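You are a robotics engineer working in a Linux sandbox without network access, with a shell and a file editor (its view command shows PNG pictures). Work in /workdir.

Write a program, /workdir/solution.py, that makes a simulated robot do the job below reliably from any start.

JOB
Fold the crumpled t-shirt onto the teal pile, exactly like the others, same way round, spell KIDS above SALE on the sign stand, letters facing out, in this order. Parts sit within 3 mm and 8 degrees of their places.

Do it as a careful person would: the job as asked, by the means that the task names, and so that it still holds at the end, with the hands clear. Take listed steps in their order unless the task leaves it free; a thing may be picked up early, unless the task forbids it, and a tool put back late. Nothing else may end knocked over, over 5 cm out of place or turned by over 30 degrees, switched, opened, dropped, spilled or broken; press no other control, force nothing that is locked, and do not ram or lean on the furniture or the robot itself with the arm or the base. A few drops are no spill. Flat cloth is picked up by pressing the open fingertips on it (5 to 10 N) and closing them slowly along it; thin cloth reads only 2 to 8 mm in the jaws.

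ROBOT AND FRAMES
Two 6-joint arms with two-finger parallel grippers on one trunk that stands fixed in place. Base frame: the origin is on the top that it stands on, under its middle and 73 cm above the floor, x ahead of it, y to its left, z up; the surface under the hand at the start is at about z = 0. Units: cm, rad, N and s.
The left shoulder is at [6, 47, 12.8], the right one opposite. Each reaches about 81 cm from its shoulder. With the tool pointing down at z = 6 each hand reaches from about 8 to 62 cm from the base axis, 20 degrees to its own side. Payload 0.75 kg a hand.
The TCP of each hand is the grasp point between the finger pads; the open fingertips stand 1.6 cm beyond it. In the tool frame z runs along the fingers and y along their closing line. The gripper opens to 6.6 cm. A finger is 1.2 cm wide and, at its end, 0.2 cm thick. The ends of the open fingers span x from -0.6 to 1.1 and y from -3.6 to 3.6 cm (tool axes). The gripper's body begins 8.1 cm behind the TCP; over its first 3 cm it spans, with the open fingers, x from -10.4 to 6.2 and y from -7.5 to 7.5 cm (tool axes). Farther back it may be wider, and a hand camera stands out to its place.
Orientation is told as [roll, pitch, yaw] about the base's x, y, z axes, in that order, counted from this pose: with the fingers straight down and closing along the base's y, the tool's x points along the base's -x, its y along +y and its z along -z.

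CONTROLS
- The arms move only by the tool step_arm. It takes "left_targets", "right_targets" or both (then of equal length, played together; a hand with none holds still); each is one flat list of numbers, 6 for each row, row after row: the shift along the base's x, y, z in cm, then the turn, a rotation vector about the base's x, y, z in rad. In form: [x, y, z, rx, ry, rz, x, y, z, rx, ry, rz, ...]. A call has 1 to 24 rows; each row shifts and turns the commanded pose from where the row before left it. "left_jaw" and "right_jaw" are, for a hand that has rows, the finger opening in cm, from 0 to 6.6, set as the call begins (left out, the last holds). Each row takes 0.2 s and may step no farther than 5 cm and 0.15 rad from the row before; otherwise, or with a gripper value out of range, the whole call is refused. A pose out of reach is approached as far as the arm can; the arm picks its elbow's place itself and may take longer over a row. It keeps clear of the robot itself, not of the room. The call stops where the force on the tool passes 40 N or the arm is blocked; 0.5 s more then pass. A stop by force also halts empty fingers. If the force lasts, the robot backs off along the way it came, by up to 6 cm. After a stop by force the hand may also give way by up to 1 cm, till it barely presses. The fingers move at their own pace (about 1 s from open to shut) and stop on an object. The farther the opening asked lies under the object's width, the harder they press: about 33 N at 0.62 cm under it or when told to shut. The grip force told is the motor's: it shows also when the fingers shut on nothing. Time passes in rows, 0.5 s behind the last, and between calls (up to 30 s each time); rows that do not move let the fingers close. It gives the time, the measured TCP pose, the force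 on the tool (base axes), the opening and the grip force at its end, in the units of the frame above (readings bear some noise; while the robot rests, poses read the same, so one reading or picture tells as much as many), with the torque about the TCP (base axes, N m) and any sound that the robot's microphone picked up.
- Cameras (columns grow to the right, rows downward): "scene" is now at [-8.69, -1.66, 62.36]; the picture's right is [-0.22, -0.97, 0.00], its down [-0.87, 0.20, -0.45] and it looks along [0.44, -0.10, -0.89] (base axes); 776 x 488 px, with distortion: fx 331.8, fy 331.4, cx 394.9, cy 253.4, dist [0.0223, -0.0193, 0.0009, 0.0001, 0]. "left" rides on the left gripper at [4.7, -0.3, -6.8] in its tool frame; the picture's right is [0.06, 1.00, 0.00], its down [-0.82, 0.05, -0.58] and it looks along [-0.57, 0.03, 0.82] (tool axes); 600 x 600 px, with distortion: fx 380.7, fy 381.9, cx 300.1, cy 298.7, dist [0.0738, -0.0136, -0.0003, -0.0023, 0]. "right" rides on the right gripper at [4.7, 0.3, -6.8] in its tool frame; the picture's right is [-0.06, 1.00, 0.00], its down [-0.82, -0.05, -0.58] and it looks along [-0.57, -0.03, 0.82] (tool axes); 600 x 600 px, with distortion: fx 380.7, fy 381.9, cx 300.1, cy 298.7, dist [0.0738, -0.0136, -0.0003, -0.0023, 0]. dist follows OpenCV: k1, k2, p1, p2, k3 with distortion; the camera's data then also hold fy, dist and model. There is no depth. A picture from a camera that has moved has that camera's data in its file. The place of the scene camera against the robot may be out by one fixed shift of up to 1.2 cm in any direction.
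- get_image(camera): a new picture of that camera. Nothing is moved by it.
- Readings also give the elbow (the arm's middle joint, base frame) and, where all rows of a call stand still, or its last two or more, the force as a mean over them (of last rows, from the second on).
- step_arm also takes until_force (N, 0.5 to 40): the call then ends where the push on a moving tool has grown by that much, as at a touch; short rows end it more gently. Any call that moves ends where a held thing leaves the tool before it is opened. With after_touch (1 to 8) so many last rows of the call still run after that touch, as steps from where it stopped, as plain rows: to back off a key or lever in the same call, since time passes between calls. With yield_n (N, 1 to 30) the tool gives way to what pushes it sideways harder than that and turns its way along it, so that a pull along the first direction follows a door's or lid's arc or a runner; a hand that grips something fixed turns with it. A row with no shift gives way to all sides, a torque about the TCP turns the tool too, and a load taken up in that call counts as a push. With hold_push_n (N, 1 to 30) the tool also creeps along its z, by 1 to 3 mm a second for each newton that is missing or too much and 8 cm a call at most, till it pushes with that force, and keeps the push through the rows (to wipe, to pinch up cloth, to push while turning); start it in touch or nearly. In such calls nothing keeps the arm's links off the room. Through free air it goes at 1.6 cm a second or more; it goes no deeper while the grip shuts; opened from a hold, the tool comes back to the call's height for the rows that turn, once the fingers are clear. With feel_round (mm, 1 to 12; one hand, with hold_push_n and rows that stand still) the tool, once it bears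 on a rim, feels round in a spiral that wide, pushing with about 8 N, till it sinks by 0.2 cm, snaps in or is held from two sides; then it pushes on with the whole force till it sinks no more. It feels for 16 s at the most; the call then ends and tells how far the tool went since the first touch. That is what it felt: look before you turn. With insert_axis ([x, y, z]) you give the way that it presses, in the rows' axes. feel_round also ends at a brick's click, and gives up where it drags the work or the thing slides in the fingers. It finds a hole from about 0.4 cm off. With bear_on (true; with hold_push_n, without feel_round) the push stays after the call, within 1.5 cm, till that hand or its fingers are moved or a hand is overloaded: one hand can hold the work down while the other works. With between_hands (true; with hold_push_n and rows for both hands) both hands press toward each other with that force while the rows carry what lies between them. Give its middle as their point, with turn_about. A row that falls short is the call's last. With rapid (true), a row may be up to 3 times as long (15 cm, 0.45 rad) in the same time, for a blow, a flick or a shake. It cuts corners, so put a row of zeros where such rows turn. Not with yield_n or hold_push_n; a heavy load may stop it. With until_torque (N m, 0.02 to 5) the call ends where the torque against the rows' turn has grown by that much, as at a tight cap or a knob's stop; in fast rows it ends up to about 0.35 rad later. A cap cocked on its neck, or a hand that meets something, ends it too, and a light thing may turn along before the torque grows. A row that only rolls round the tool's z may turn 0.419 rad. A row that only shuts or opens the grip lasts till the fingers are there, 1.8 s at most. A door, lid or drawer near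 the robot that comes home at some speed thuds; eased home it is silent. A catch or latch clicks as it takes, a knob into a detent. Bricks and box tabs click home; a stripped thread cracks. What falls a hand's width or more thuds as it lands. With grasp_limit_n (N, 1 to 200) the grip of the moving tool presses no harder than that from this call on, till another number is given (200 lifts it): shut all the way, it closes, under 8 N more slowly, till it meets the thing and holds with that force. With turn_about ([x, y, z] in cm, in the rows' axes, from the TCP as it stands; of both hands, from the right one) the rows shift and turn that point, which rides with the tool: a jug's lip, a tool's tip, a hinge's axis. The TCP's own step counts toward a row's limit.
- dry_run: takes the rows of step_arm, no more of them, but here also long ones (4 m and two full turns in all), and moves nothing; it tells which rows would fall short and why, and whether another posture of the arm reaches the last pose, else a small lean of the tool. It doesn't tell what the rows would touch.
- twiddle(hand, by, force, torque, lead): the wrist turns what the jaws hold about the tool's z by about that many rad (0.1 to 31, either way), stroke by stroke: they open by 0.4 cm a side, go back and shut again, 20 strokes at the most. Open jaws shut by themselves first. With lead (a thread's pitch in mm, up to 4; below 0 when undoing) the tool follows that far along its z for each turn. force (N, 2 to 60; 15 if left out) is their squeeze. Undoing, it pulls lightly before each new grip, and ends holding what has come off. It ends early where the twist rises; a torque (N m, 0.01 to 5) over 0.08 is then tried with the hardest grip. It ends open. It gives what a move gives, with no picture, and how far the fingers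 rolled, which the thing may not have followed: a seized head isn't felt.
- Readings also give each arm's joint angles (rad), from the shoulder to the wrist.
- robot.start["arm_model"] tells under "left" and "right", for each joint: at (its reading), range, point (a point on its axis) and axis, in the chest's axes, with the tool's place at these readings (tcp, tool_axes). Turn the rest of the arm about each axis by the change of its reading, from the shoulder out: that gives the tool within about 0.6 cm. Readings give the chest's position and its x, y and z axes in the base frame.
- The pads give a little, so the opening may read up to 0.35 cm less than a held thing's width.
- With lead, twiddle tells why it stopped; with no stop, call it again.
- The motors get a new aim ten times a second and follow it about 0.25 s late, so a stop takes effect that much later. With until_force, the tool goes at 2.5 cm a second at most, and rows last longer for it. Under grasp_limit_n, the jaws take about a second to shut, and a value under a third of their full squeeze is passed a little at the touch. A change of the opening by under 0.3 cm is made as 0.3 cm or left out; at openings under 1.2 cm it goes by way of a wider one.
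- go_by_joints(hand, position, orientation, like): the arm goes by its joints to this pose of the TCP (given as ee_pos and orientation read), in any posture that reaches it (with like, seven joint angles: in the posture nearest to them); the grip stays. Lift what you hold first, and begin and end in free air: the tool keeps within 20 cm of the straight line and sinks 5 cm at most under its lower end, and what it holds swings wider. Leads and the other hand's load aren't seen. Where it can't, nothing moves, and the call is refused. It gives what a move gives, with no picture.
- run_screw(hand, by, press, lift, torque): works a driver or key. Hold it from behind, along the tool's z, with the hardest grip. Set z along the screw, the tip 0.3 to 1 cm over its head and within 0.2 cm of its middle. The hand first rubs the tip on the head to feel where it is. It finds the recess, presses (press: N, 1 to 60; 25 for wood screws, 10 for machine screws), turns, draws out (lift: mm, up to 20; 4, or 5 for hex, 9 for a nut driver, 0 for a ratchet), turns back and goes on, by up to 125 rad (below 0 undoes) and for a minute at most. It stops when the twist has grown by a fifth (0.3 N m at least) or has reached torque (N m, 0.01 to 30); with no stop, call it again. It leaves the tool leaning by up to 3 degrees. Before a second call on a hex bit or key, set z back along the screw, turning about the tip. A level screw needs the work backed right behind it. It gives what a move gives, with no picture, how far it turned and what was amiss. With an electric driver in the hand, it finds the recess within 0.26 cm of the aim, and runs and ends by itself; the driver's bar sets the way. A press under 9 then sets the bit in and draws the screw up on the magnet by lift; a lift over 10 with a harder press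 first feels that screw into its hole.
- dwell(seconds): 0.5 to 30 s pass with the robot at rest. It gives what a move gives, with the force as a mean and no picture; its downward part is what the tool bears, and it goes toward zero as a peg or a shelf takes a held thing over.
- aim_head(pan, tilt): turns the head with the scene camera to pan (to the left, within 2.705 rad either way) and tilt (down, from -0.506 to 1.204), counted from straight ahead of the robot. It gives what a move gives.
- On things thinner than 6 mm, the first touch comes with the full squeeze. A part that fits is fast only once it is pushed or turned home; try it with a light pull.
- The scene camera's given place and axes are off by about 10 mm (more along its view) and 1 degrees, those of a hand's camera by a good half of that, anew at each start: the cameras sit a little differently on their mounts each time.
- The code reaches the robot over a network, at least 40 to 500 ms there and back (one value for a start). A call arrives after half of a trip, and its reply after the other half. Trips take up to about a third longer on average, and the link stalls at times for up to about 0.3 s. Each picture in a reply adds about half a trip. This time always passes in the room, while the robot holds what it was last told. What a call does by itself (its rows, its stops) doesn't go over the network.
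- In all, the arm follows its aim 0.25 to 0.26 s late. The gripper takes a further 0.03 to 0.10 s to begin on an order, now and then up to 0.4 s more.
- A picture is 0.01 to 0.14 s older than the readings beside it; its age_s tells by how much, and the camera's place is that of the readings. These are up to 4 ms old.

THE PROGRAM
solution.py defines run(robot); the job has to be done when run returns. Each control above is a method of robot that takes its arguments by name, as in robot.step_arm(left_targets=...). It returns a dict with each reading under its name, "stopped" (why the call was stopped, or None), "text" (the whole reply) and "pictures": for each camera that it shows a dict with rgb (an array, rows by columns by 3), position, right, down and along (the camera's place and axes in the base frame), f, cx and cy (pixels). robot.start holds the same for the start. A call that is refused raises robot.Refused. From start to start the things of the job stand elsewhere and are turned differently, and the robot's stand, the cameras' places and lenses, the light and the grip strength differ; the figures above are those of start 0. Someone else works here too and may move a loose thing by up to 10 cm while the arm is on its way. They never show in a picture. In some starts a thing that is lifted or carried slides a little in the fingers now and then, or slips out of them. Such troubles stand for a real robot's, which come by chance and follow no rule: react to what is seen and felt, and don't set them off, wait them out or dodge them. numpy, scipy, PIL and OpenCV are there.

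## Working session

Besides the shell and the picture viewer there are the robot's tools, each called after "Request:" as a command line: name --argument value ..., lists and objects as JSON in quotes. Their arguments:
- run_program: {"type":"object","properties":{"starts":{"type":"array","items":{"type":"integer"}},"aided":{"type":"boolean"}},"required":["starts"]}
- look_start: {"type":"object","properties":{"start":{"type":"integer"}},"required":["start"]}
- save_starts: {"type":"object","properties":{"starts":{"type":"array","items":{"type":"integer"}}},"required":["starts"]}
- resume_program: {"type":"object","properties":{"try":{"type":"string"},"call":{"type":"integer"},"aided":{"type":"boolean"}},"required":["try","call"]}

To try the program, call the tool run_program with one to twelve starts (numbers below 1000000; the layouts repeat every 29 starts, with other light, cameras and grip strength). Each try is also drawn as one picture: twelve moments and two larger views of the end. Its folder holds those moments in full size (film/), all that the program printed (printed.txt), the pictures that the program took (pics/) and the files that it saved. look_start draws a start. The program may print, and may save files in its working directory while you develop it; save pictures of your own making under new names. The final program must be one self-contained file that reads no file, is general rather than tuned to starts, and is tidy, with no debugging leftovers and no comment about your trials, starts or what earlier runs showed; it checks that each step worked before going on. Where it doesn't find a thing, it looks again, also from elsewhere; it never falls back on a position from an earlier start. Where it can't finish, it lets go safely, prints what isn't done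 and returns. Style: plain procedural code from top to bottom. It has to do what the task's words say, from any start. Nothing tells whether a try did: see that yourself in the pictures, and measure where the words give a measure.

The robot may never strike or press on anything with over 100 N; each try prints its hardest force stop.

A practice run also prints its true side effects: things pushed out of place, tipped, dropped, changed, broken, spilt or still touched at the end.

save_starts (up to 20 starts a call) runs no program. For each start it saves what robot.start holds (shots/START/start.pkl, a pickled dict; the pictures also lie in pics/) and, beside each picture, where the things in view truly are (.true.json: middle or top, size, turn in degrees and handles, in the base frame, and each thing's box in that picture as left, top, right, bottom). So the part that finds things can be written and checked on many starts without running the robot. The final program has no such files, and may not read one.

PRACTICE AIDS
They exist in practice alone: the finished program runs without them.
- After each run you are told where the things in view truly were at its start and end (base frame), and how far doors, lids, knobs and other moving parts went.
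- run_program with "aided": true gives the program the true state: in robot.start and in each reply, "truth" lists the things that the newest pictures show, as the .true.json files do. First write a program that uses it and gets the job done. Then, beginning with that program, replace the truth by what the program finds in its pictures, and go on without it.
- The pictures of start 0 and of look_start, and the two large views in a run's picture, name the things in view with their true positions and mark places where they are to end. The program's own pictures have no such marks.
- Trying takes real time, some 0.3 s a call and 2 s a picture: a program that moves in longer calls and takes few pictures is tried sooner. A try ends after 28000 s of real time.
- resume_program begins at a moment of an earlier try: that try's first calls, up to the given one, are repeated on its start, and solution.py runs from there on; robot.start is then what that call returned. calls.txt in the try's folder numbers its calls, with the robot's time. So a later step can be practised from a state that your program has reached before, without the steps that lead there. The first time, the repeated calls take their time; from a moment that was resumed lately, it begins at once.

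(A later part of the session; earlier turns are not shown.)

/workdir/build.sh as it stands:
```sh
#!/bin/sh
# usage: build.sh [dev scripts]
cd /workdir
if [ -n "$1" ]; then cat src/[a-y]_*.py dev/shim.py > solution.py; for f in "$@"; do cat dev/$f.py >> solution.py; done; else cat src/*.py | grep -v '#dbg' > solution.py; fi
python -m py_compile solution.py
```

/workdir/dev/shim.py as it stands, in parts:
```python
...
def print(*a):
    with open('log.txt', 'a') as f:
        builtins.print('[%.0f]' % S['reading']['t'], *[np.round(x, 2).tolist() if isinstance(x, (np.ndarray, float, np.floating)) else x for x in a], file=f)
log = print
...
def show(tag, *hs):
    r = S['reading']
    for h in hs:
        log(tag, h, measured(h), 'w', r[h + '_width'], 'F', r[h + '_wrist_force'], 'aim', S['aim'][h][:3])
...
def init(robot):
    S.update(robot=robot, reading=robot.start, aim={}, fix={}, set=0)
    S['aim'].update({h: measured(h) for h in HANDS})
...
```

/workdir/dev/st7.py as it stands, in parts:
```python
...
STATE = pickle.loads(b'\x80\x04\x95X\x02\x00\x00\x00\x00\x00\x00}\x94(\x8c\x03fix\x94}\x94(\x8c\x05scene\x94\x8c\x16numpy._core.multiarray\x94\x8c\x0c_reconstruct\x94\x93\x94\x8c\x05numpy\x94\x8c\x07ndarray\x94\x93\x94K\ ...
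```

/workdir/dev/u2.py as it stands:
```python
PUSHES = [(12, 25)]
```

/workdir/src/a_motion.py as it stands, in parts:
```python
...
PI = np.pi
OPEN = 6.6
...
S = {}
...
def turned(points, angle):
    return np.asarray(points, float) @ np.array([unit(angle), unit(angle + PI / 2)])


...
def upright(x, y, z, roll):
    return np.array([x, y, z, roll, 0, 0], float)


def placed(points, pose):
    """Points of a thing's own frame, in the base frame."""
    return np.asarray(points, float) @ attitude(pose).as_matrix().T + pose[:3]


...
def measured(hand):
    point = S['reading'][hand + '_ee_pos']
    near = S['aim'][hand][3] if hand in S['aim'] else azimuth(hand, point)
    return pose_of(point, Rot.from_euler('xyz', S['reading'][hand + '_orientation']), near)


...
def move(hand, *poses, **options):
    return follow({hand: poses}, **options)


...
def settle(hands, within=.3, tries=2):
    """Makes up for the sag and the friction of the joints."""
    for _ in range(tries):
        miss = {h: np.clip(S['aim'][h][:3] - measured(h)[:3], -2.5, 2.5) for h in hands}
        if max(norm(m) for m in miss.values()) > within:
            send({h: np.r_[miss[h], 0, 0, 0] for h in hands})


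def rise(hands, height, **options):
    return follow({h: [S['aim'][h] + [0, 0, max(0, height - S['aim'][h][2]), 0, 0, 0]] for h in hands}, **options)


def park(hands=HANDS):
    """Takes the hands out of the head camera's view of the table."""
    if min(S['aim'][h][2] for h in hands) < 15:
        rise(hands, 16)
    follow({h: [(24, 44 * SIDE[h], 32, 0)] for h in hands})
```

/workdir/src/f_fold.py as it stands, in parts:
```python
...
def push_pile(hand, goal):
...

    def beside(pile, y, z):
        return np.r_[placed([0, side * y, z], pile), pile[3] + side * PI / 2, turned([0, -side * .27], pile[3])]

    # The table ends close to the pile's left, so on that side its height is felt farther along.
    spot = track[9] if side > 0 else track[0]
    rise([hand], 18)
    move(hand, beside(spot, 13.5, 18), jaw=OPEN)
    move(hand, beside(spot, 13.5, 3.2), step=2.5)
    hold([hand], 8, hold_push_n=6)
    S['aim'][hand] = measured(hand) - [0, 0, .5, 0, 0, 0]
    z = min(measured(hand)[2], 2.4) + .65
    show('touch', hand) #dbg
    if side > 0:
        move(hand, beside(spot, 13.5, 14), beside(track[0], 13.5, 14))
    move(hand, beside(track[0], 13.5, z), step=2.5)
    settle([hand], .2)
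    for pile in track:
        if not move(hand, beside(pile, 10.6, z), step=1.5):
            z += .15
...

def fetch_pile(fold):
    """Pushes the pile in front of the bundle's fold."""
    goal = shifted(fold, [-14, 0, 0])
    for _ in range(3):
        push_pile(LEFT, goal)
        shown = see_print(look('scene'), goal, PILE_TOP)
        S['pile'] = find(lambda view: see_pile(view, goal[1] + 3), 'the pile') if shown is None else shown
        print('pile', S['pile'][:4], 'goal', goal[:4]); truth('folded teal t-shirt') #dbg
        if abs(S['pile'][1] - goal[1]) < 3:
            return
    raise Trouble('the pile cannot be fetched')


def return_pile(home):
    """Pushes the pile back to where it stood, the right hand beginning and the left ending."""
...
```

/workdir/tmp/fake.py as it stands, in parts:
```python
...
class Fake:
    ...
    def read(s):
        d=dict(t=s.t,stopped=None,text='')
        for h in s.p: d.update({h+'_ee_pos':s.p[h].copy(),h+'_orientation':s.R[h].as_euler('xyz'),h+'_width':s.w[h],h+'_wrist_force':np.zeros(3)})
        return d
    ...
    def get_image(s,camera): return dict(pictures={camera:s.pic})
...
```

```bash
cd /workdir && cat src/b_see.py src/c_things.py src/d_stand.py
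```

```text
# ---------------------------------------------------------------- pictures

def look(camera):
    view = dict(S['robot'].get_image(camera=camera)['pictures'][camera])
    view['at'] = np.array(view['position'], float)
    view['axes'] = np.array([view['right'], view['down'], view['along']], float)
    return corrected(view, S['fix'].get(camera, np.zeros(6)))


def corrected(view, fix):
    """The view with its camera shifted and turned, both in the camera's own axes."""
    return dict(view, at=view['at'] + fix[:3] @ view['axes'], axes=Rot.from_rotvec(fix[3:]).as_matrix() @ view['axes'])


def project(view, points):
    local = (np.asarray(points, float) - view['at']) @ view['axes'].T
    x, y = (local[..., i] / np.maximum(local[..., 2], .1) for i in (0, 1))
    k1, k2, p1, p2, _ = view.get('dist', np.zeros(5))
    r2 = np.minimum(x * x + y * y, 2.5)
    radial = 1 + k1 * r2 + k2 * r2 * r2
    u = x * radial + 2 * p1 * x * y + p2 * (r2 + 2 * x * x)
    v = y * radial + p1 * (r2 + 2 * y * y) + 2 * p2 * x * y
    return np.stack([view['f'] * u + view['cx'], view.get('fy', view['f']) * v + view['cy']], -1)


def level_grid(xs, ys, z, cell):
    x, y = np.meshgrid(np.arange(*xs, cell), np.arange(*ys, cell), indexing='ij')
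    return np.stack([x, y, np.full_like(x, z)], -1)


def sample(view, grid, image=None):
    """What the picture shows at a grid of points."""
    pixels = project(view, grid).astype(np.float32)
    image = np.asarray(view['rgb'] if image is None else image, np.float32)
    return cv2.remap(image, pixels[..., 0], pixels[..., 1], cv2.INTER_LINEAR)


def tinted(view, grid=None):
    """Red, green and blue as shares of the table's own, in the picture or at a grid of points."""
    rgb = np.asarray(view['rgb'], np.float32) if grid is None else sample(view, grid)
    return np.moveaxis(rgb / S['table'], -1, 0)


def blobs(mask, least=1):
    """The connected parts of a mask, the largest first."""
    count, labels, stats, _ = cv2.connectedComponentsWithStats(mask.astype(np.uint8))
    return [labels == i for i in 1 + np.argsort(-stats[1:, 4]) if stats[i, 4] >= least]


def solid_part(mask, gap):
    """A mask with its narrow gaps closed and its holes filled."""
    return binary_fill_holes(cv2.morphologyEx(np.uint8(mask), cv2.MORPH_CLOSE, np.ones((gap, gap))))


def corners(box):
    return np.array(list(itertools.product(*box)), float)


def cover(view, shapes, margin=0):
    """The part of the picture that some convex shapes take up, each given by its corners."""
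    mask = np.zeros(view['rgb'].shape[:2], np.uint8)
    for shape in shapes:
        cv2.fillConvexPoly(mask, cv2.convexHull(project(view, shape).astype(np.int32)), 1)
    return cv2.dilate(mask, np.ones((2 * margin + 1,) * 2)) > 0


def finger_shapes(hand):
    gap = width(hand) / 2
    finger = np.r_[corners([(-.5, .5), (gap, gap + .2), (-1.6,)]), corners([(-2.5, 4), (gap, gap + 3), (4,)])]
    return [placed(finger * [1, side, 1], measured(hand)) for side in (1, -1)]


# ---------------------------------------------------------------- setting the cameras right

def camera_fix(view, marks, doubt, noise):
    """The shift and turn of a camera that bring known points onto their pixels."""
    def misses(fix):
        seen = project(corrected(view, fix), [point for point, _ in marks]) - [pixel for _, pixel in marks]
        return np.r_[seen.ravel() / noise, fix / doubt]
    return least_squares(misses, np.zeros(6), loss='soft_l1', f_scale=1.5).x


def fingertip_mark(view, empty, pose):
    """Where the tip of a shut hand shows to the head, found against a picture without the hand."""
    tip = placed([0, 0, -1.6], pose)
    guess = project(view, tip)
    ahead = guess - project(view, pose[:3])
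    green, before = tinted(view)[1], tinted(empty)[1]
    spots = np.argwhere(cv2.blur(1. * ((green < .62 * before) & (green < .5)), (2, 2)) > .7)[:, ::-1] - .5
    spots = spots[norm(spots - guess) < 28]
    if len(spots) < 20:
        return None
    ahead = ahead / norm(ahead)
    reach = spots @ ahead
    pixel = spots[reach > reach.max() - 5].mean(0)
    pixel = pixel + (reach.max() + .5 - pixel @ ahead) * ahead
    return (tip, pixel) if norm(pixel - guess) < 22 else None


def own_fingertip_marks(hand, view, earlier):
    """Where the corners of the open fingertips show to the hand's own camera: they alone are dark in two views."""
    grey = np.maximum(*(cv2.GaussianBlur(v['rgb'].mean(2), (0, 0), .8) for v in (view, earlier)))
    marks = []
    for side in (1, -1):
        tip = np.array([0, side * width(hand) / 2, -1.6])
        middle, inward, near = project(view, placed([tip, tip - [0, side, 0], tip - [1, 0, 0]], measured(hand)))
        inward, near = ((p - middle) / norm(p - middle) for p in (inward, near))
        left, top = middle.astype(int) - 60
        patch = grey[top:top + 120, left:left + 120]
        spots = np.argwhere(blobs(patch < np.percentile(patch, [2, 70]).mean())[0])[:, ::-1] + [left, top]
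        for x, way in ((-.5, near + .9 * inward), (.5, inward - .2 * near)):
            reach = spots @ way
            marks.append((placed(tip + [x, 0, 0], measured(hand)), spots[reach > reach.max() - .7].mean(0)))
    return marks


def calibrate():
    """Sets all three cameras right by where they see the fingertips."""
    S['robot'].aim_head(pan=0, tilt=.95)
    park()
    empty = look('scene')
    S['table'] = np.median(sample(empty, level_grid((10, 60), (-20, 20), 0, 1)), (0, 1))
    marks = []
    for x, y, z, back, inward in ((12, 20, 17, .8, .2), (36, 12, 17, 0, .6), (52, 9, 7, 0, .6)):
        for height in sorted({17, z}, reverse=True):
            follow({h: [(x, y * SIDE[h], height, 0, -back, -inward * SIDE[h])] for h in HANDS}, jaw=0)
        view = look('scene')
        marks += filter(None, [fingertip_mark(view, empty, measured(h)) for h in HANDS])
    if len(marks) < 3:
        raise Trouble('the head camera does not see the hands')
    S['fix']['scene'] = camera_fix(empty, marks, [.9, .9, 1.3, .015, .015, .015], 2)
    follow({h: [(49, 12 * SIDE[h], 16, 0)] for h in HANDS}, jaw=OPEN)
    hold(HANDS, 2, OPEN)
    earlier = {h: look(h) for h in HANDS}
    follow({h: [(50, 11 * SIDE[h], 9, 0)] for h in HANDS})
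    for hand in HANDS:
        view = look(hand)
        fix = camera_fix(view, own_fingertip_marks(hand, view, earlier[hand]), [.5, .5, .6, .008, .008, .008], 1)
        S['fix'][hand] = fix * (norm(fix[3:]) < .05)
    park()


# ---------------------------------------------------------------- finding rigid things

# A solid is a list of boxes, each given by its spans in x, y and z. The stand and the blocks
# face their own +y, and the pile has its collars toward its own +x.
PITCH = 3.2
TIERS = ((-2.8, 4.6), (2.8, .8))
STAND_OUTLINE = [((-6.8, 6.8), (-4.5, 4.5), (0, .8))] + [((-6.8, 6.8), (y - 1.8, y + 1.8), (0, z + .7)) for y, z in TIERS]
STAND = (STAND_OUTLINE[:1] + [((-6.8, 6.8), (-4.5, -1.1), (.8, 4.6))]
         + [((-6.8, 6.8), (y + dy - .25, y + dy + .25), (z, z + .7)) for y, z in TIERS for dy in (-1.55, 1.55)]
         + [((x - .3, x + .3), (y - 1.3, y + 1.3), (z, z + .44)) for y, z in TIERS for x in np.arange(-2, 3) * PITCH])
POCKETS = [np.array([x * PITCH, y, z]) for y, z in TIERS for x in (1.5, .5, -.5, -1.5)]
BLOCK = [((-1.2, 1.2), (-1.1, 1.1), (0, 3))]
PILE = [((-11.2, 9.9), (-9.2, 9.2), (0, 4))]
PILE_TOP = 4.2


def fit_outline(view, mask, solid, guess):
    """The pose on the table at which a solid's outline covers a mask best, and how well it does."""
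    corner = np.array([columns.min(), rows.min()]) - 30
    patch = np.pad(mask, 30)[rows.min():rows.max() + 61, columns.min():columns.max() + 61]
    shapes = np.array([corners(box) for box in solid])

    def misfit(place):
        drawn = np.zeros(patch.shape, np.uint8)
        for pixels in project(view, placed(shapes, upright(*place[:2], 0, place[2]))):
            cv2.fillConvexPoly(drawn, cv2.convexHull(((pixels - corner) * 16).astype(np.int32)), 255, cv2.LINE_AA, 4)
        drawn = drawn / 255
        return 1 - drawn[patch].sum() / (patch.sum() + drawn[~patch].sum())

    simplex = np.array(guess) + np.r_[np.zeros((1, 3)), np.diag([1.2, 1.2, .2])]
    best = minimize(misfit, guess, method='Nelder-Mead', options=dict(initial_simplex=simplex, xatol=.02, fatol=.001))
    return upright(*best.x[:2], 0, wrap(best.x[2])), 1 - best.fun


def visible_edges(solid, eye):
    """Points along those edges of a solid that an eye sees, and the edges' directions."""
    low, high = np.moveaxis(np.array(solid, float), -1, 0)
    points, ways = [], []
    for box in solid:
        for a, b in itertools.combinations(corners(box), 2):
            if np.count_nonzero(a - b) == 1:
                count = max(1, int(norm(b - a) / .25))
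                points += list(np.linspace(a, b, 2 * count + 1)[1::2])
                ways += count * [(b - a) / norm(b - a)]
    points, ways = np.array(points)[:, None], np.array(ways)[:, None]
    beside = [points + .02 * (i * np.roll(ways, 1, 2) + j * np.roll(ways, 2, 2)) for i in (-1, 1) for j in (-1, 1)]
    sharp = sum(((p > low) & (p < high)).all(2).any(1) for p in beside) % 2 == 1
    enter, leave = np.sort([(bound - points) / (eye - points + 1e-9) for bound in (low + .01, high - .01)], 0)
    keep = sharp & ~(leave.min(2) > np.maximum(enter.max(2), 0)).any(1)
    return points[keep, 0], ways[keep, 0]


def edge_picture(view, hidden=()):
    """Brightness and tint, left blank where other things stand in front."""
    red, green, blue = np.moveaxis(np.log(view['rgb'].astype(np.float32) + 15), -1, 0)
    picture = np.dstack([cv2.GaussianBlur(green, (0, 0), .9), cv2.GaussianBlur(2 * red - green - blue, (0, 0), 1.3)])
    picture[cover(view, hidden, 5)] = np.nan
    return picture


def fit_edges(view, picture, solid, guess, doubt):
    """The pose near a guess at which a solid's edges lie best on a picture's, and how well they do."""
    points, ways = visible_edges(solid, local(view['at'], guess))
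    offsets, each = np.arange(-70., 71), np.arange(len(points))
    change, seeds = np.zeros(6), np.random.default_rng(0).normal(size=(600, 6)) * [1.3, 1.3, 1, 1, 1, 1]
    for blurs in ((4, 4, 3, 3, 2, 2, 1.5), (2, 1.5, 1.5, 1, 1, 1)):
        pose = guess + change * doubt
        pixels = project(view, placed(points, pose))
        along = project(view, placed(points + .1 * ways, pose)) - pixels
        normals = along[:, ::-1] * [1, -1] / norm(along)[:, None]
        slopes = np.transpose([((project(view, placed(points, pose + d / 10)) - pixels) * normals).sum(1) * 10 for d in np.diag(doubt)])
        lines = (pixels[:, None] + offsets[:, None] * normals[:, None]).astype(np.float32)
        shades = cv2.remap(picture, lines[..., 0], lines[..., 1], cv2.INTER_LINEAR, borderValue=(np.nan,) * 2)
        steps = norm(np.gradient(shades, axis=1))
        crest = (steps > np.roll(steps, 1, 1)) & (steps >= np.roll(steps, -1, 1))
        edges = np.where(crest, steps ** 2 / (steps ** 2 + .03 ** 2), np.where(np.isnan(steps), .08, 0))
        for blur in blurs:
            weights, sums = (gaussian_filter1d(e, blur, axis=1) * blur * 2.5 for e in (edges * crest, edges * crest * offsets))
            spots = np.clip(np.rint(seeds @ slopes.T) + 70, 0, 140).astype(int)
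            firmness = weights[each, spots] @ (slopes[:, :, None] * slopes[:, None]).reshape(-1, 36)
            pulls = sums[each, spots] @ slopes - 4 * blur ** 2 * change
            seeds = np.linalg.solve(firmness.reshape(-1, 6, 6) + 4 * blur ** 2 * np.eye(6), pulls[..., None])[..., 0]
        scores = (gaussian_filter1d(edges, 1.5, axis=1) * 3.76)[each, spots].sum(1) - ((seeds + change) ** 2).sum(1)
        change = change + seeds[scores.argmax()]
        seeds = np.random.default_rng(0).normal(size=(200, 6)) * .25
    seen = ~np.isnan(steps[:, 70])
    return guess + change * doubt, (scores.max() - .3 * (~seen).sum()) / max(seen.sum(), 40)


def table_blobs(view, mask, areas):
    """The parts of a mask that lie over the table and have a fitting size, each with its middle."""
    grid = level_grid((2, 58), (-30, 66), 2.5, .5)
    for blob in blobs(cv2.medianBlur(mask.astype(np.uint8), 5), 400):
        blob = solid_part(blob, 9)
        cells = grid[sample(view, grid, blob) > .5]
        if areas[0] < len(cells) / 4 < areas[1]:
            yield blob, cells.mean(0)[:2]


def teal(red, green, blue):
    return (red < .8 * green) & (blue < 1.19 * green) & (blue > .93 * green) & (green > .15)


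def set_blocks():
    """The blocks that have been set in the stand, as boxes of its own frame."""
    return [BLOCK[0] + pocket[:, None] for pocket in POCKETS[:S['set']]]


def see_stand(view):
    red, green, _ = (cv2.blur(shade, (3, 3)) for shade in tinted(view))
    table = cv2.morphologyEx(np.minimum(green, 1.3), cv2.MORPH_CLOSE, np.ones((111, 111)))
    plain, shiny = (green < .58) & (red > 1.1 * green), (green < .64 * table) & (red > green + .025)
    letters = (cv2.morphologyEx(red - green, cv2.MORPH_TOPHAT, np.ones((15, 15))) > .1) & (S['set'] > 0)
    letters = cv2.dilate(np.uint8(letters), np.ones((5, 5))) > 0
    fits = [fit_outline(view, blob, STAND_OUTLINE + set_blocks(), (*middle, turn))
            for mask in (plain, shiny) for blob, middle in table_blobs(view, mask | letters, (90, 260))
            for turn in np.arange(8) * PI / 4]
    pose, match = max(fits, key=lambda fit: fit[1], default=(None, 0))
    S['match'] = match #dbg
    return pose if match > .78 else None


def stand_from_above(hand, guess):
    """The stand's pose as a hand's camera sees it, with all of it in view."""
    view = look(hand)
    picture = edge_picture(view, finger_shapes(hand))
    fits = [fit_edges(view, picture, STAND + set_blocks(), shifted(guess, [x, y, 0]), np.array([.7, .7, .5, .06, .05, .05]))
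            for x in (-2.4, 0, 2.4) for y in (-2.4, 0, 2.4)]
    best = max(fits, key=lambda fit: fit[1])[0]
    # The pockets repeat, so the edges also fit one pocket along; there the outline takes in bright table.
    poses = [shifted(best, [x, 0, 0]) for x in (0, -PITCH, PITCH)]
    masks = [[cover(view, [placed(corners(box), pose) for box in solid]) for solid in (STAND_OUTLINE, set_blocks())] for pose in poses]
    shades = [picture[stand & ~blocks, 0] for stand, blocks in masks]
    best = poses[np.argmax([np.nansum(np.nanmedian(shades[0]) + .35 - shade) for shade in shades])]
    return fit_edges(view, picture, STAND + set_blocks(), best, np.array([.4, .4, .5, .03, .04, .04]))


def see_pile(view, least_y=30, height=4):
    fits = [fit_outline(view, blob, [(*PILE[0][:2], (0, height))], (*middle, 0))
            for blob, middle in table_blobs(view, teal(*tinted(view)), (380, 850)) if middle[1] > least_y]
    pose, match = max(fits, key=lambda fit: fit[1], default=(None, 0))
    return pose if match > .75 else None


def see_tray(view):
    """The tray's outline on the table."""
    grid = level_grid((8, 58), (-62, 0), 1, .5)
    red, green, blue = tinted(view, grid)
    trays = blobs(cv2.medianBlur(np.uint8((blue > 1.2 * green) & (red < .9 * green) & (green > .15)), 3), 300)
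    return cv2.boxPoints(cv2.minAreaRect(grid[trays[0], :2].astype(np.float32))) if trays else None


def find(see, name):
    """Looks for a thing with the head, if need be with the hands away and the head turned."""
    for pan in (0, 0, .25, -.25):
        if pan:
            S['robot'].aim_head(pan=pan, tilt=.95)
        thing = see(look('scene'))
        if pan:
            S['robot'].aim_head(pan=0, tilt=.95)
        if thing is not None:
            return thing
        park()
    raise Trouble('cannot find ' + name)


# ---------------------------------------------------------------- moving the stand

STAND_GRIP = np.array([0, -2.8, 4.3])
STAND_ASIDE = upright(9.2, 26.5, 0, PI / 2)


def over_stand(hand, stand, roll):
    """Brings a hand's camera high over the stand. Gives the stand's pose as it sees it."""
    rise([hand], 18)
    move(hand, shifted(upright(*stand[:3], roll), [-2.5, 0, 18]), jaw=5.6)
    stand, match = stand_from_above(hand, stand)
    print('stand', stand, match) #dbg
    if match < .55:
        raise Trouble('the hand does not see the stand')
    return stand


def grip_stand(stand, goal):
    """Takes the stand by its upper tier. Gives the hand's roll against the stand."""
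    turns = [(half, *(wrap(p[3] + half - azimuth(LEFT, p)) for p in (stand, goal))) for half in (0, PI)]
    half, twist, _ = min(turns, key=lambda turn: max(abs(turn[1]), abs(turn[2])))
    roll = azimuth(LEFT, stand) + twist
    stand = over_stand(LEFT, stand, roll)
    for attempt in range(5):
        hover = shifted(stand, STAND_GRIP + [0, 0, 4])
        hover[3] = roll + wrap(stand[3] + half - roll)
        if attempt and norm(hover[:2] - measured(LEFT)[:2]) < .25:
            break
        move(LEFT, hover, step=3)
        settle([LEFT], .15)
        view = look(LEFT)
        stand, match = fit_edges(view, edge_picture(view, finger_shapes(LEFT)), STAND + set_blocks(), stand, np.array([.7, .7, .4, .03, .02, .02]))
        if match < .55:
            raise Trouble('the stand is not where it was')
    if not move(LEFT, S['aim'][LEFT] - [0, 0, 4, 0, 0, 0], step=1, until_force=20):
        raise Trouble('the fingers do not go down beside the stand')
    hold([LEFT], 1, 0)
    print('grip', stand, match, width(LEFT)) #dbg
    if abs(width(LEFT) - 3.5) > .4:
        raise Trouble('the stand is not in the grip')
    return half


def carry_stand(goal, by, lift=0):
    """Brings the stand to a goal, turning it at a place where there is room. Without a lift it slides on the table."""
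    for _ in range(5):
        stand = find(see_stand, 'the stand')
        if norm((stand - goal)[:2]) < 3.2 and abs(wrap(stand[3] - goal[3])) < .25:
            return stand
        try:
            half = grip_stand(stand, goal)
            start = S['aim'][LEFT] + lift * UP
            end = np.r_[placed(STAND_GRIP, goal)[:2], start[2:]]
            end[3] = azimuth(LEFT, end) + wrap(goal[3] + half - azimuth(LEFT, end))
            move(LEFT, start, np.r_[by, start[2:]], np.r_[by, end[2:]], end, step=2.5, **({} if lift else {'hold_push_n': 3}))
            if lift and width(LEFT) > 2:
                settle([LEFT])
                move(LEFT, S['aim'][LEFT] - lift * UP, step=1.2)
                hold([LEFT], 10, hold_push_n=4)
        except Trouble as trouble:
            print(trouble)
        hold([LEFT], 1, 5.6)
        rise([LEFT], 15, step=3)
        park([LEFT])
    raise Trouble('the stand cannot be moved')
```

```bash
cd /workdir && cat src/g_letters.py src/h_sign.py; cat tmp/ev.sh
```

```text
# ---------------------------------------------------------------- reading the blocks

STROKES = {
    'K': [[(-.56, .7), (-.56, -.7)], [(-.4, -.15), (.48, .72)], [(-.05, .1), (.55, -.7)]],
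    'I': [[(0, .7), (0, -.7)]],
    'D': [[(-.56, .68), (.05, .68), (.43, .45), (.57, 0), (.43, -.45), (.05, -.68), (-.56, -.68), (-.56, .68)]],
    'S': [[(.5, .42), (.3, .66), (-.05, .7), (-.42, .6), (-.52, .35), (-.3, .13), (.3, -.08), (.52, -.35), (.38, -.63), (0, -.72),
           (-.4, -.64), (-.58, -.42)]],
    'A': [[(-.58, -.7), (0, .72), (.58, -.7)], [(-.4, -.3), (.4, -.3)]],
    'L': [[(-.45, .72), (-.45, -.68), (.55, -.68)]],
    'E': [[(.5, .7), (-.52, .7), (-.52, -.7), (.52, -.7)], [(-.52, 0), (.4, 0)]]}
FACE = level_grid((-1.1, 1.15), (-1.1, 1.15), 3, .1)
ROUND = np.float32(norm(FACE[..., :2]) < 1.08)


def glyph(letter, roll):
    """A letter as it shows on top of a rolled block, made ready for matching."""
    drawn = np.zeros((150, 150), np.float32)
    cv2.polylines(drawn, [np.int32(75.5 - 50 * np.array(line)) for line in STROKES[letter]], False, 1., 12)
    ink = cv2.remap(cv2.GaussianBlur(drawn, (0, 0), 4), np.float32(75 + 50 * turned(FACE[..., :2], -roll)), None, cv2.INTER_LINEAR)
    ink = (ink - np.average(ink, weights=ROUND)) * ROUND
    return np.float32(ink / np.linalg.norm(ink))


def redness(view, grid):
    return np.log(sample(view, grid) + 15) @ np.float32([1, -.5, -.5])


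def letter_matches(view, grid, rolls):
    """For each letter and each roll: how well it fits at each point of a grid."""
    ink = cv2.morphologyEx(redness(view, grid), cv2.MORPH_TOPHAT, np.ones((8, 8)))
    sums, squares = (cv2.filter2D(image, -1, ROUND) for image in (ink, ink * ink))
    spread = np.sqrt(squares - sums ** 2 / ROUND.sum() + .3)
    return {(letter, roll): cv2.filter2D(ink, -1, glyph(letter, roll)) / spread for letter in STROKES for roll in rolls}


def read_top(view, block):
    """How well each letter fits on top of a block, in each of the four ways round."""
    matches = letter_matches(view, placed(level_grid((-1.4, 1.45), (-1.4, 1.45), 3, .1), block), np.arange(4) * PI / 2)
    return {kind: match[11:-11, 11:-11].max() for kind, match in matches.items()}


def facing(view, pose):
    """1 where a block faces its own +y and -1 where it faces the other way, going by the face that the camera sees."""
    eye = local(view['at'], pose) - [0, 0, 1.5]
    side = np.sign(eye[1])
    wall = placed(level_grid((-.9, .9), (.7, 2.4), 1.1 * side, .06)[..., [0, 2, 1]], pose)
    ink = np.diff(np.percentile(redness(view, wall), (30, 93)))[0]
    print('ink', ink, (abs(eye[1]) - 1.1) / norm(eye)) #dbg
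    return side * np.sign(ink - .1)


def see_blocks(view, middle, reach, hidden=()):
    """The upright blocks near a point that lies about as high as their tops, each with its letter."""
    grid = middle + level_grid((-reach, reach), (-reach, reach), 0, .1)
    matches = letter_matches(view, grid, np.arange(36) * PI / 18)
    best, picture, found = np.max(list(matches.values()), 0), edge_picture(view, hidden), []
    for i, j in np.argwhere((best > .66) & (best == cv2.dilate(best, np.ones((21, 21))))):
        _, roll = max(matches, key=lambda kind: matches[kind][i, j])
        block, match = fit_edges(view, picture, BLOCK, upright(*grid[i, j] - [0, 0, 3], roll), np.array([.4, .4, .6, .08, .06, .06]))
        fits = read_top(view, block)
        letter, roll = max(fits, key=fits.get)
        rival = max(fits[kind] for kind in fits if kind[0] != letter)
        S.get('cands', []).append((letter, block, fits[letter, roll], match, rival)) #dbg
        if match > .45 and fits[letter, roll] > max(.8, rival + .12) and all(norm((block - other)[:2]) > 1 for _, other in found):
            found.append((letter, shifted(block, [0, 0, 0], roll)))
    # The letter on a block's front can pass for the top of another block.
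    outlines = [cover(view, [placed(corners(BLOCK[0]), pose)]) for _, pose in found]
    return [(letter, pose) for letter, pose in found if sample(view, placed([[[0, 0, 3]]], pose), sum(outlines)) < 1.5]


# ---------------------------------------------------------------- spelling the sign

WORDS = 'KIDS' 'SALE'
STAND_AT_HAND = upright(26, -3.5, 0, PI / 2)
BLOCK_GRIP = np.array([0, 0, 3.2])
LOOKOUTS = ((-6, 0), (-15, -3), (-2, -7), (-3, 8), (-15, -11), (-13, 14), (-24, 0), (-3, 22), (-18, 30), (0, 36))
NOWHERE = np.zeros(6)


def find_block(letter):
    """Looks over the tray and round it from one place after another, till a letter shows."""
    for offset in LOOKOUTS:
        if letter in S['blocks']:
            break
        spot = S['tray'].mean(0) + offset
        rise([RIGHT], 14)
        move(RIGHT, (*spot, 19, 0), jaw=OPEN)
        for seen, pose in see_blocks(look(RIGHT), np.r_[spot + [4, 0], 3.3], 14, finger_shapes(RIGHT)):
            print('see', seen, pose) #dbg
            if (abs(local(pose[:3], S['stand'])[:2]) > [7, 5]).any():
                S['blocks'].setdefault(seen, pose)
    if letter not in S['blocks']:
        raise Trouble('cannot find the letter ' + letter)
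    return S['blocks'].pop(letter)


def wrist_roll(pose):
    """The pose with its roll counted so that the right wrist can take it."""
    way = azimuth(RIGHT, pose)
    return np.r_[pose[:3], way + wrap(pose[3] - way), pose[4:]]


def over_block(block, offset):
    """A pose of the hand with its fingers along a block's front and back."""
    return wrist_roll(shifted(block, BLOCK_GRIP + offset, PI * (abs(wrap(block[3] - azimuth(RIGHT, block))) > 2.6)))


def follow_block(letter, block, starts, doubt):
    """Looks at a block that should be near a pose. Gives the view and the block's pose."""
    view = look(RIGHT)
    picture = edge_picture(view, finger_shapes(RIGHT))
    block, match = max((fit_edges(view, picture, BLOCK, shifted(block, [x, y, 0]), doubt * np.array([1, 1, 1, .15, .09, .09]))
                        for x in starts for y in starts), key=lambda fit: fit[1])
    fits = read_top(view, block)
    print('hover', block, match, fits[letter, 0], max(fits.values()), local(measured(RIGHT)[:3], block)) #dbg
    if match < .5 or max(fits.values()) > max(.8, fits[letter, 0] + .2):
        raise Trouble('the block is not where it was')
    return view, block


def approach_block(letter, block):
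    """Comes near a block from its front or its back, to see which it is. Gives the block's pose."""
    side = np.sign(local([20, -20, 0], block)[1])
    rise([RIGHT], 14)
    move(RIGHT, over_block(upright(*block[:4]), [0, 7.5 * side, 9]), jaw=OPEN)
    view, block = follow_block(letter, block, (-1.3, 0, 1.3), .5)
    return shifted(block, [0, 0, 0], PI * (letter in 'SI' and facing(view, block) < 0))


def grip_block(letter, block):
    """Takes a block by its front and back. Gives its pose in the hand."""
    for attempt in range(5):
        hover = over_block(block, [0, 0, 2.7])
        move(RIGHT, *[hover + 4 * UP] * (attempt == 0), hover, step=3, jaw=3.5)
        settle([RIGHT], .2)
        _, block = follow_block(letter, block, (0,), .4)
        off = local(measured(RIGHT)[:3], block) - BLOCK_GRIP
        if abs(off[0]) < .3 and abs(off[1]) < .25:
            break
    S['aim'][RIGHT][:3] = measured(RIGHT)[:3]
    if not move(RIGHT, S['aim'][RIGHT] - off[2] * UP, step=1):
        raise Trouble('the fingers do not go down beside the block')
    settle([RIGHT], .3, 1)
    hold([RIGHT], 1, 0)
    show('grip', RIGHT) #dbg
    if abs(width(RIGHT) - 2.1) > .35:
        raise Trouble('the block is not in the grip')
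    return upright(*-BLOCK_GRIP, PI * (np.cos(block[3] - hover[3]) < 0))


def block_in_hand(view, held):
    """The pose of the block in the hand; it may have slid or tipped between the fingers."""
    if width(RIGHT) < 1.7:
        raise Trouble('the block has slipped out')
    picture, hand = edge_picture(view), measured(RIGHT)
    guesses = [carried(held, np.r_[0, 0, -1, 0, 0, 0], np.r_[0, 0, -1, 0, tip, 0]) for tip in (0, -.25, .25)]
    block, match = max((fit_edges(view, picture, BLOCK, carried(guess, NOWHERE, hand), np.array([.3, .3, .4, .02, .07, .07])) for guess in guesses),
                       key=lambda fit: fit[1])
    print('held', carried(block, hand, NOWHERE), match) #dbg
    if match < .5:
        raise Trouble('the block does not sit well in the hand')
    return carried(block, hand, NOWHERE)


def off_pocket(view, block, doubt):
    """Finds the stand in a view, and gives a block's pose from the next pocket."""
    picture = edge_picture(view, finger_shapes(RIGHT) + [placed(corners(BLOCK[0]), block)])
    stand, match = fit_edges(view, picture, STAND + set_blocks(), S['stand'], doubt * np.array([1, 1, 1, .07, .06, .06]))
    off = carried(block, shifted(stand, POCKETS[S['set']]), NOWHERE)
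    print('aim', off, match, stand) #dbg
    if match < .5:
        raise Trouble('the hand does not see the stand')
    S['stand'] = stand
    return np.r_[off[:3], wrap(off[3]), off[4:]]


def sight_block(held, doubt=.3):
    view = look(RIGHT)
    held = block_in_hand(view, held)
    return held, off_pocket(view, carried(held, NOWHERE, measured(RIGHT)), doubt)


def over_pocket(held, height):
    """The pose of the hand that has its block at a height over the next pocket."""
    return wrist_roll(carried(NOWHERE, held, shifted(S['stand'], POCKETS[S['set']] + [0, 0, height])))


def set_block(held):
    """Stands the held block in the next pocket and lets go. Gives its pose, as seen from just above."""
    rise([RIGHT], 13, step=2.5)
    high = over_pocket(held, 11 - POCKETS[S['set']][2])
    move(RIGHT, high, over_pocket(held, 3.8))
    held, off = sight_block(held, .7)
    for attempt in range(8):
        # The joints stick, so each try comes down the same way from above, shifted by the last one's miss.
        S['aim'][RIGHT] = start = measured(RIGHT)
        lift = [start + (3.8 - off[2]) * UP, over_pocket(held, 3.8)] * (attempt > 0)
        move(RIGHT, *lift, over_pocket(held, 1.35), step=1.3)
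        held, off = sight_block(held)
        if (abs(off[[0, 1, 3]]) < np.array([.18, .12, .045]) * (1 + attempt / 6)).all():
            S['aim'][RIGHT] = measured(RIGHT)
            move(RIGHT, over_pocket(held, -.25), step=.8)
            held, off = sight_block(held)
            if off[2] < .33 and abs(off[0]) < .2:
                break
    else:
        raise Trouble('the block does not go into its pocket')
    block = carried(held, NOWHERE, measured(RIGHT))
    hold([RIGHT], 1, 3.1)
    move(RIGHT, S['aim'][RIGHT] + 3.2 * UP, step=1.5)
    return block


def seat_block(letter, held):
    """Sets a block, and takes it up again while it does not sit flat in its pocket."""
    for _ in range(3):
        view, block = follow_block(letter, set_block(held), (0,), .3)
        off = off_pocket(view, block, .3)
        if (abs(off) < [.25, .2, .22, .08, .07, .07]).all():
            return
        held = grip_block(letter, block)
    raise Trouble('the block does not sit in its pocket')


def put_block_aside():
    """Stands a block that the hand still holds on the table, between the stand and the tray."""
    if 1.7 < width(RIGHT) < 2.6:
        rise([RIGHT], 13, step=2.5)
        move(RIGHT, (20, -20, 13), (20, -20, 5))
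        move(RIGHT, (20, -20, 2.8), step=.8)
        hold([RIGHT], 1, 4)
    rise([RIGHT], 16, step=2.5)


def survey_stand():
    """Has the stand brought within the right hand's reach, and finds it with that hand's camera."""
    park([RIGHT])
    stand = carry_stand(STAND_AT_HAND, (26, 6))
    S['stand'] = over_stand(RIGHT, stand, wrist_roll(stand)[3])
    S['blocks'] = dict(see_blocks(look(RIGHT), placed(POCKETS[S['set']] + [0, 0, 3], S['stand']), 2))


def spell():
    """Sets the letters one by one, and takes a fresh look at everything where a step fails."""
    sure = False
    for letter in WORDS:
        print('LETTER', letter) #dbg
        for _ in range(4):
            try:
                if not sure:
                    survey_stand()
                seat_block(letter, grip_block(letter, approach_block(letter, find_block(letter))))
                sure = True
                break
            except Trouble as trouble:
                print(trouble)
                put_block_aside()
                sure = False
        else:
            raise Trouble('the letter %s is not set' % letter)
        S['set'] += 1
    rise([RIGHT], 16, step=2.5)
    park([RIGHT])


def read_sign(stand):
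    """Checks that each letter stands in its pocket, the right way round."""
    stand = over_stand(LEFT, stand, roll_for(LEFT, stand, stand[3] + PI / 2))
    view = look(LEFT)
    park([LEFT])
    for letter, pocket in zip(WORDS, POCKETS):
        print('read', letter, read_top(view, shifted(stand, pocket))[letter, 0]) #dbg
        if read_top(view, shifted(stand, pocket))[letter, 0] < .55:
            raise Trouble('the letter %s does not show in its place' % letter)
# compact event list: sh ev.sh RUN_startN
grep -v 'down\|\] nip\|sag\|TRUE\|over \|leg \|touch\|hover\|held\|aim\|see \|grip\|ink\|stand \[' /workdir/runs/$1/log.txt | python -c "
import sys,re
o=[]
for l in sys.stdin:
    l=l.strip().replace(', ',',')
    if 'LETTER' in l: break
    m=re.match(r'\[(\d+)\] (\w+)(.*)',l)
    t,k,r=m.groups()
    if k=='laid': a=r.split(); o.append('%s L%d%s'%(t,float(a[0]),'d' if a[1]=='True' else 'u')) if a[0][0].isdigit() else None
    elif k=='hem': o.append('h'+r.split()[-1][1:])
    else: o.append('\n  '+l[:150]+'\n')
print(re.sub(r'\n\s*\n','\n',' '.join(o)))
"
```

```bash
cd /workdir && cp src/e_spread.py dev/e_062.py && cp src/f_fold.py dev/f_062.py && python - <<'EOF'
import re
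p='src/f_fold.py'
s=open(p).read()
a=s.index("    def beside(pile, y, z):")
b=s.index("def fetch_pile")
s=s[:a]+'''    def beside(pile, y, z):
        return np.r_[placed([0, side * y, z], pile), pile[3] + side * PI / 2, turned([0, -side * LEAN], pile[3])]

    rise([hand], 18)
    move(hand, beside(track[0], 13.5, 18), jaw=OPEN)
    move(hand, beside(track[0], 13.5, 3), step=2.5)
    settle([hand], .2)
    # The table ends close to the pile's left, so the fingers come down on it only when the pile is under way.
    move(hand, beside(track[0], 9.5, 3), step=1.5)
    show('leg', hand) #dbg
    move(hand, *[beside(pile, 10, 3) for pile in track[1:]], step=STEP, **PUSH)
    show('leg', hand) #dbg
    S['aim'][hand] = measured(hand)
    move(hand, S['aim'][hand] + [0, 3 * side, 1.5, 0, 0, 0], S['aim'][hand] + [0, 4 * side, 13, 0, 0, 0], step=2.5)
    park([hand])


'''+s[b:]
open(p,'w').write(s)
EOF
cat > dev/d3.py <<'EOF'

def where(tag):
    T = S['robot'].get_image(camera='scene').get('truth') or []
    log(tag, [(t['name'][:3], np.round(np.mean(t['corners'], 0)[:2] if 'corners' in t else t['centre'][:2], 1).tolist(), t.get('top_z', t.get('yaw'))) for t in T if 'teal' in t['name']])

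_push = push_pile
def push_pile(hand, goal):
    _push(hand, goal)
    where('pushed')

def run(robot):
    init(robot)
    S.update(STATE)
    S['pile'] = upright(27.25, -1.6, 0, -.07)
    where('begin')
    try:
        return_pile(upright(32, 41, 0, 0))
    except Trouble as t:
        print(t)
EOF
echo "LEAN, STEP, PUSH = .06, 4.9, dict(hold_push_n=2)" > dev/u2.py; head -3 runs/062_start7/log.txt | cut -c1-300; grep -n "pile\|home" runs/062_start7/log.txt | cut -c1-200 | head; ./build.sh st7 d3 u2
```

```text
[20] pile [33.44, 42.74, 0.0, -0.02, 0.0, 0.0] lane -4.0 stand [32.53, 18.4, 0.0, 2.57, 0.0, 0.0]
[24] stand [31.68, 18.01, -0.12, 2.6, -0.02, -0.01] 0.95
[32] grip [31.96, 18.04, 0.03, 2.6, -0.02, -0.0] 0.79 3.56
1:[20] pile [33.44, 42.74, 0.0, -0.02, 0.0, 0.0] lane -4.0 stand [32.53, 18.4, 0.0, 2.57, 0.0, 0.0]
81:[368] pile [27.25, -1.61, 0.0, -0.07] goal [25.78, -3.92, 0.0, 0.02]
101:[420] pile [31.45, 24.69, 0.0, -0.22] home [33.44, 42.74, 0.0, -0.02]
118:[447] pile [34.11, 42.42, 0.0, -0.08] home [33.44, 42.74, 0.0, -0.02]
```

Request:
resume_program --try "062_start7" --call 256 --aided true

```text
start 7: the program ran to its end; ended at 429 s after 24 calls; force stops 0; side effects: none; picture: runs/065_start7/film.png
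truly, at the start (base frame, cm): teal t-shirt middle [30.2, -8.1, 3.0], its own corners (two of the hem, then the upper outer ends) [[31.0, -15.2, 0.2], [30.4, -9.7, 0.1], [40.4, -4.5, 0.1], [22.7, -14.1, 0.1]], the middle of its top edge [32.9, 0.6, 0.4], 20% lying open; sign stand middle [31.8, 18.2, 2.7], turned -34.0 degrees; letter block middle [37.7, -41.7, 2.0], turned 80.0 degrees; letter block middle [33.1, -45.6, 2.0], turned -87.0 degrees; letter block middle [39.9, -50.8, 2.0], turned -99.0 degrees; letter block middle [33.1, -35.2, 2.0], turned -83.0 degrees; letter block middle [25.7, -50.7, 1.5], turned -174.0 degrees; letter block middle [39.9, -45.6, 2.0], turned -83.0 degrees; letter block middle [33.1, -40.4, 2.0], turned -99.0 degrees; letter block middle [39.9, -35.2, 2.0], turned -99.0 degrees; folded teal t-shirt middle [32.3, 42.5, 3.1], turned -89.0 degrees; folded teal t-shirt middle [32.5, 42.1, 1.0], turned -90.0 degrees; sorting tub middle [60.3, 36.1, 3.0], turned -95.0 degrees; letter tray middle [36.5, -43.0, 0.6], turned -90.0 degrees; orange shorts middle [56.7, -47.9, 3.6], its own corners (two of the hem, then the upper outer ends) [[61.5, -51.9, 0.5], [59.5, -40.9, 0.5], [61.8, -39.2, 3.0], [65.8, -52.2, 0.9]], the middle of its top edge [57.5, -39.4, 4.9], 19% lying open
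truly, at the end (base frame, cm): teal t-shirt middle [29.7, 41.5, 5.6], its own corners (two of the hem, then the upper outer ends) [[36.1, 43.9, 5.1], [34.4, 38.9, 5.2], [32.8, 29.8, 4.2], [28.0, 47.2, 6.2]], the middle of its top edge [42.3, 42.4, 4.3], 31% lying open; sign stand middle [9.1, 26.5, 2.7], turned -93.0 degrees; letter block middle [37.7, -41.7, 2.0], turned 80.0 degrees; letter block middle [33.1, -45.6, 2.0], turned -87.0 degrees; letter block middle [39.9, -50.8, 2.0], turned -99.0 degrees; letter block middle [33.1, -35.2, 2.0], turned -83.0 degrees; letter block middle [25.7, -50.7, 1.5], turned -174.0 degrees; letter block middle [39.9, -45.6, 2.0], turned -83.0 degrees; letter block middle [33.1, -40.4, 2.0], turned -99.0 degrees; letter block middle [39.9, -35.2, 2.0], turned -99.0 degrees; folded teal t-shirt middle [31.8, 40.6, 3.1], turned -95.0 degrees; folded teal t-shirt middle [31.4, 39.8, 1.0], turned -91.0 degrees; letter tray middle [36.5, -43.0, 0.6], turned -90.0 degrees; orange shorts middle [56.7, -47.9, 3.6], its own corners (two of the hem, then the upper outer ends) [[61.5, -51.9, 0.5], [59.5, -40.9, 0.5], [61.8, -39.2, 3.0], [65.8, -52.2, 0.9]], the middle of its top edge [57.5, -39.4, 4.9], 19% lying open
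```

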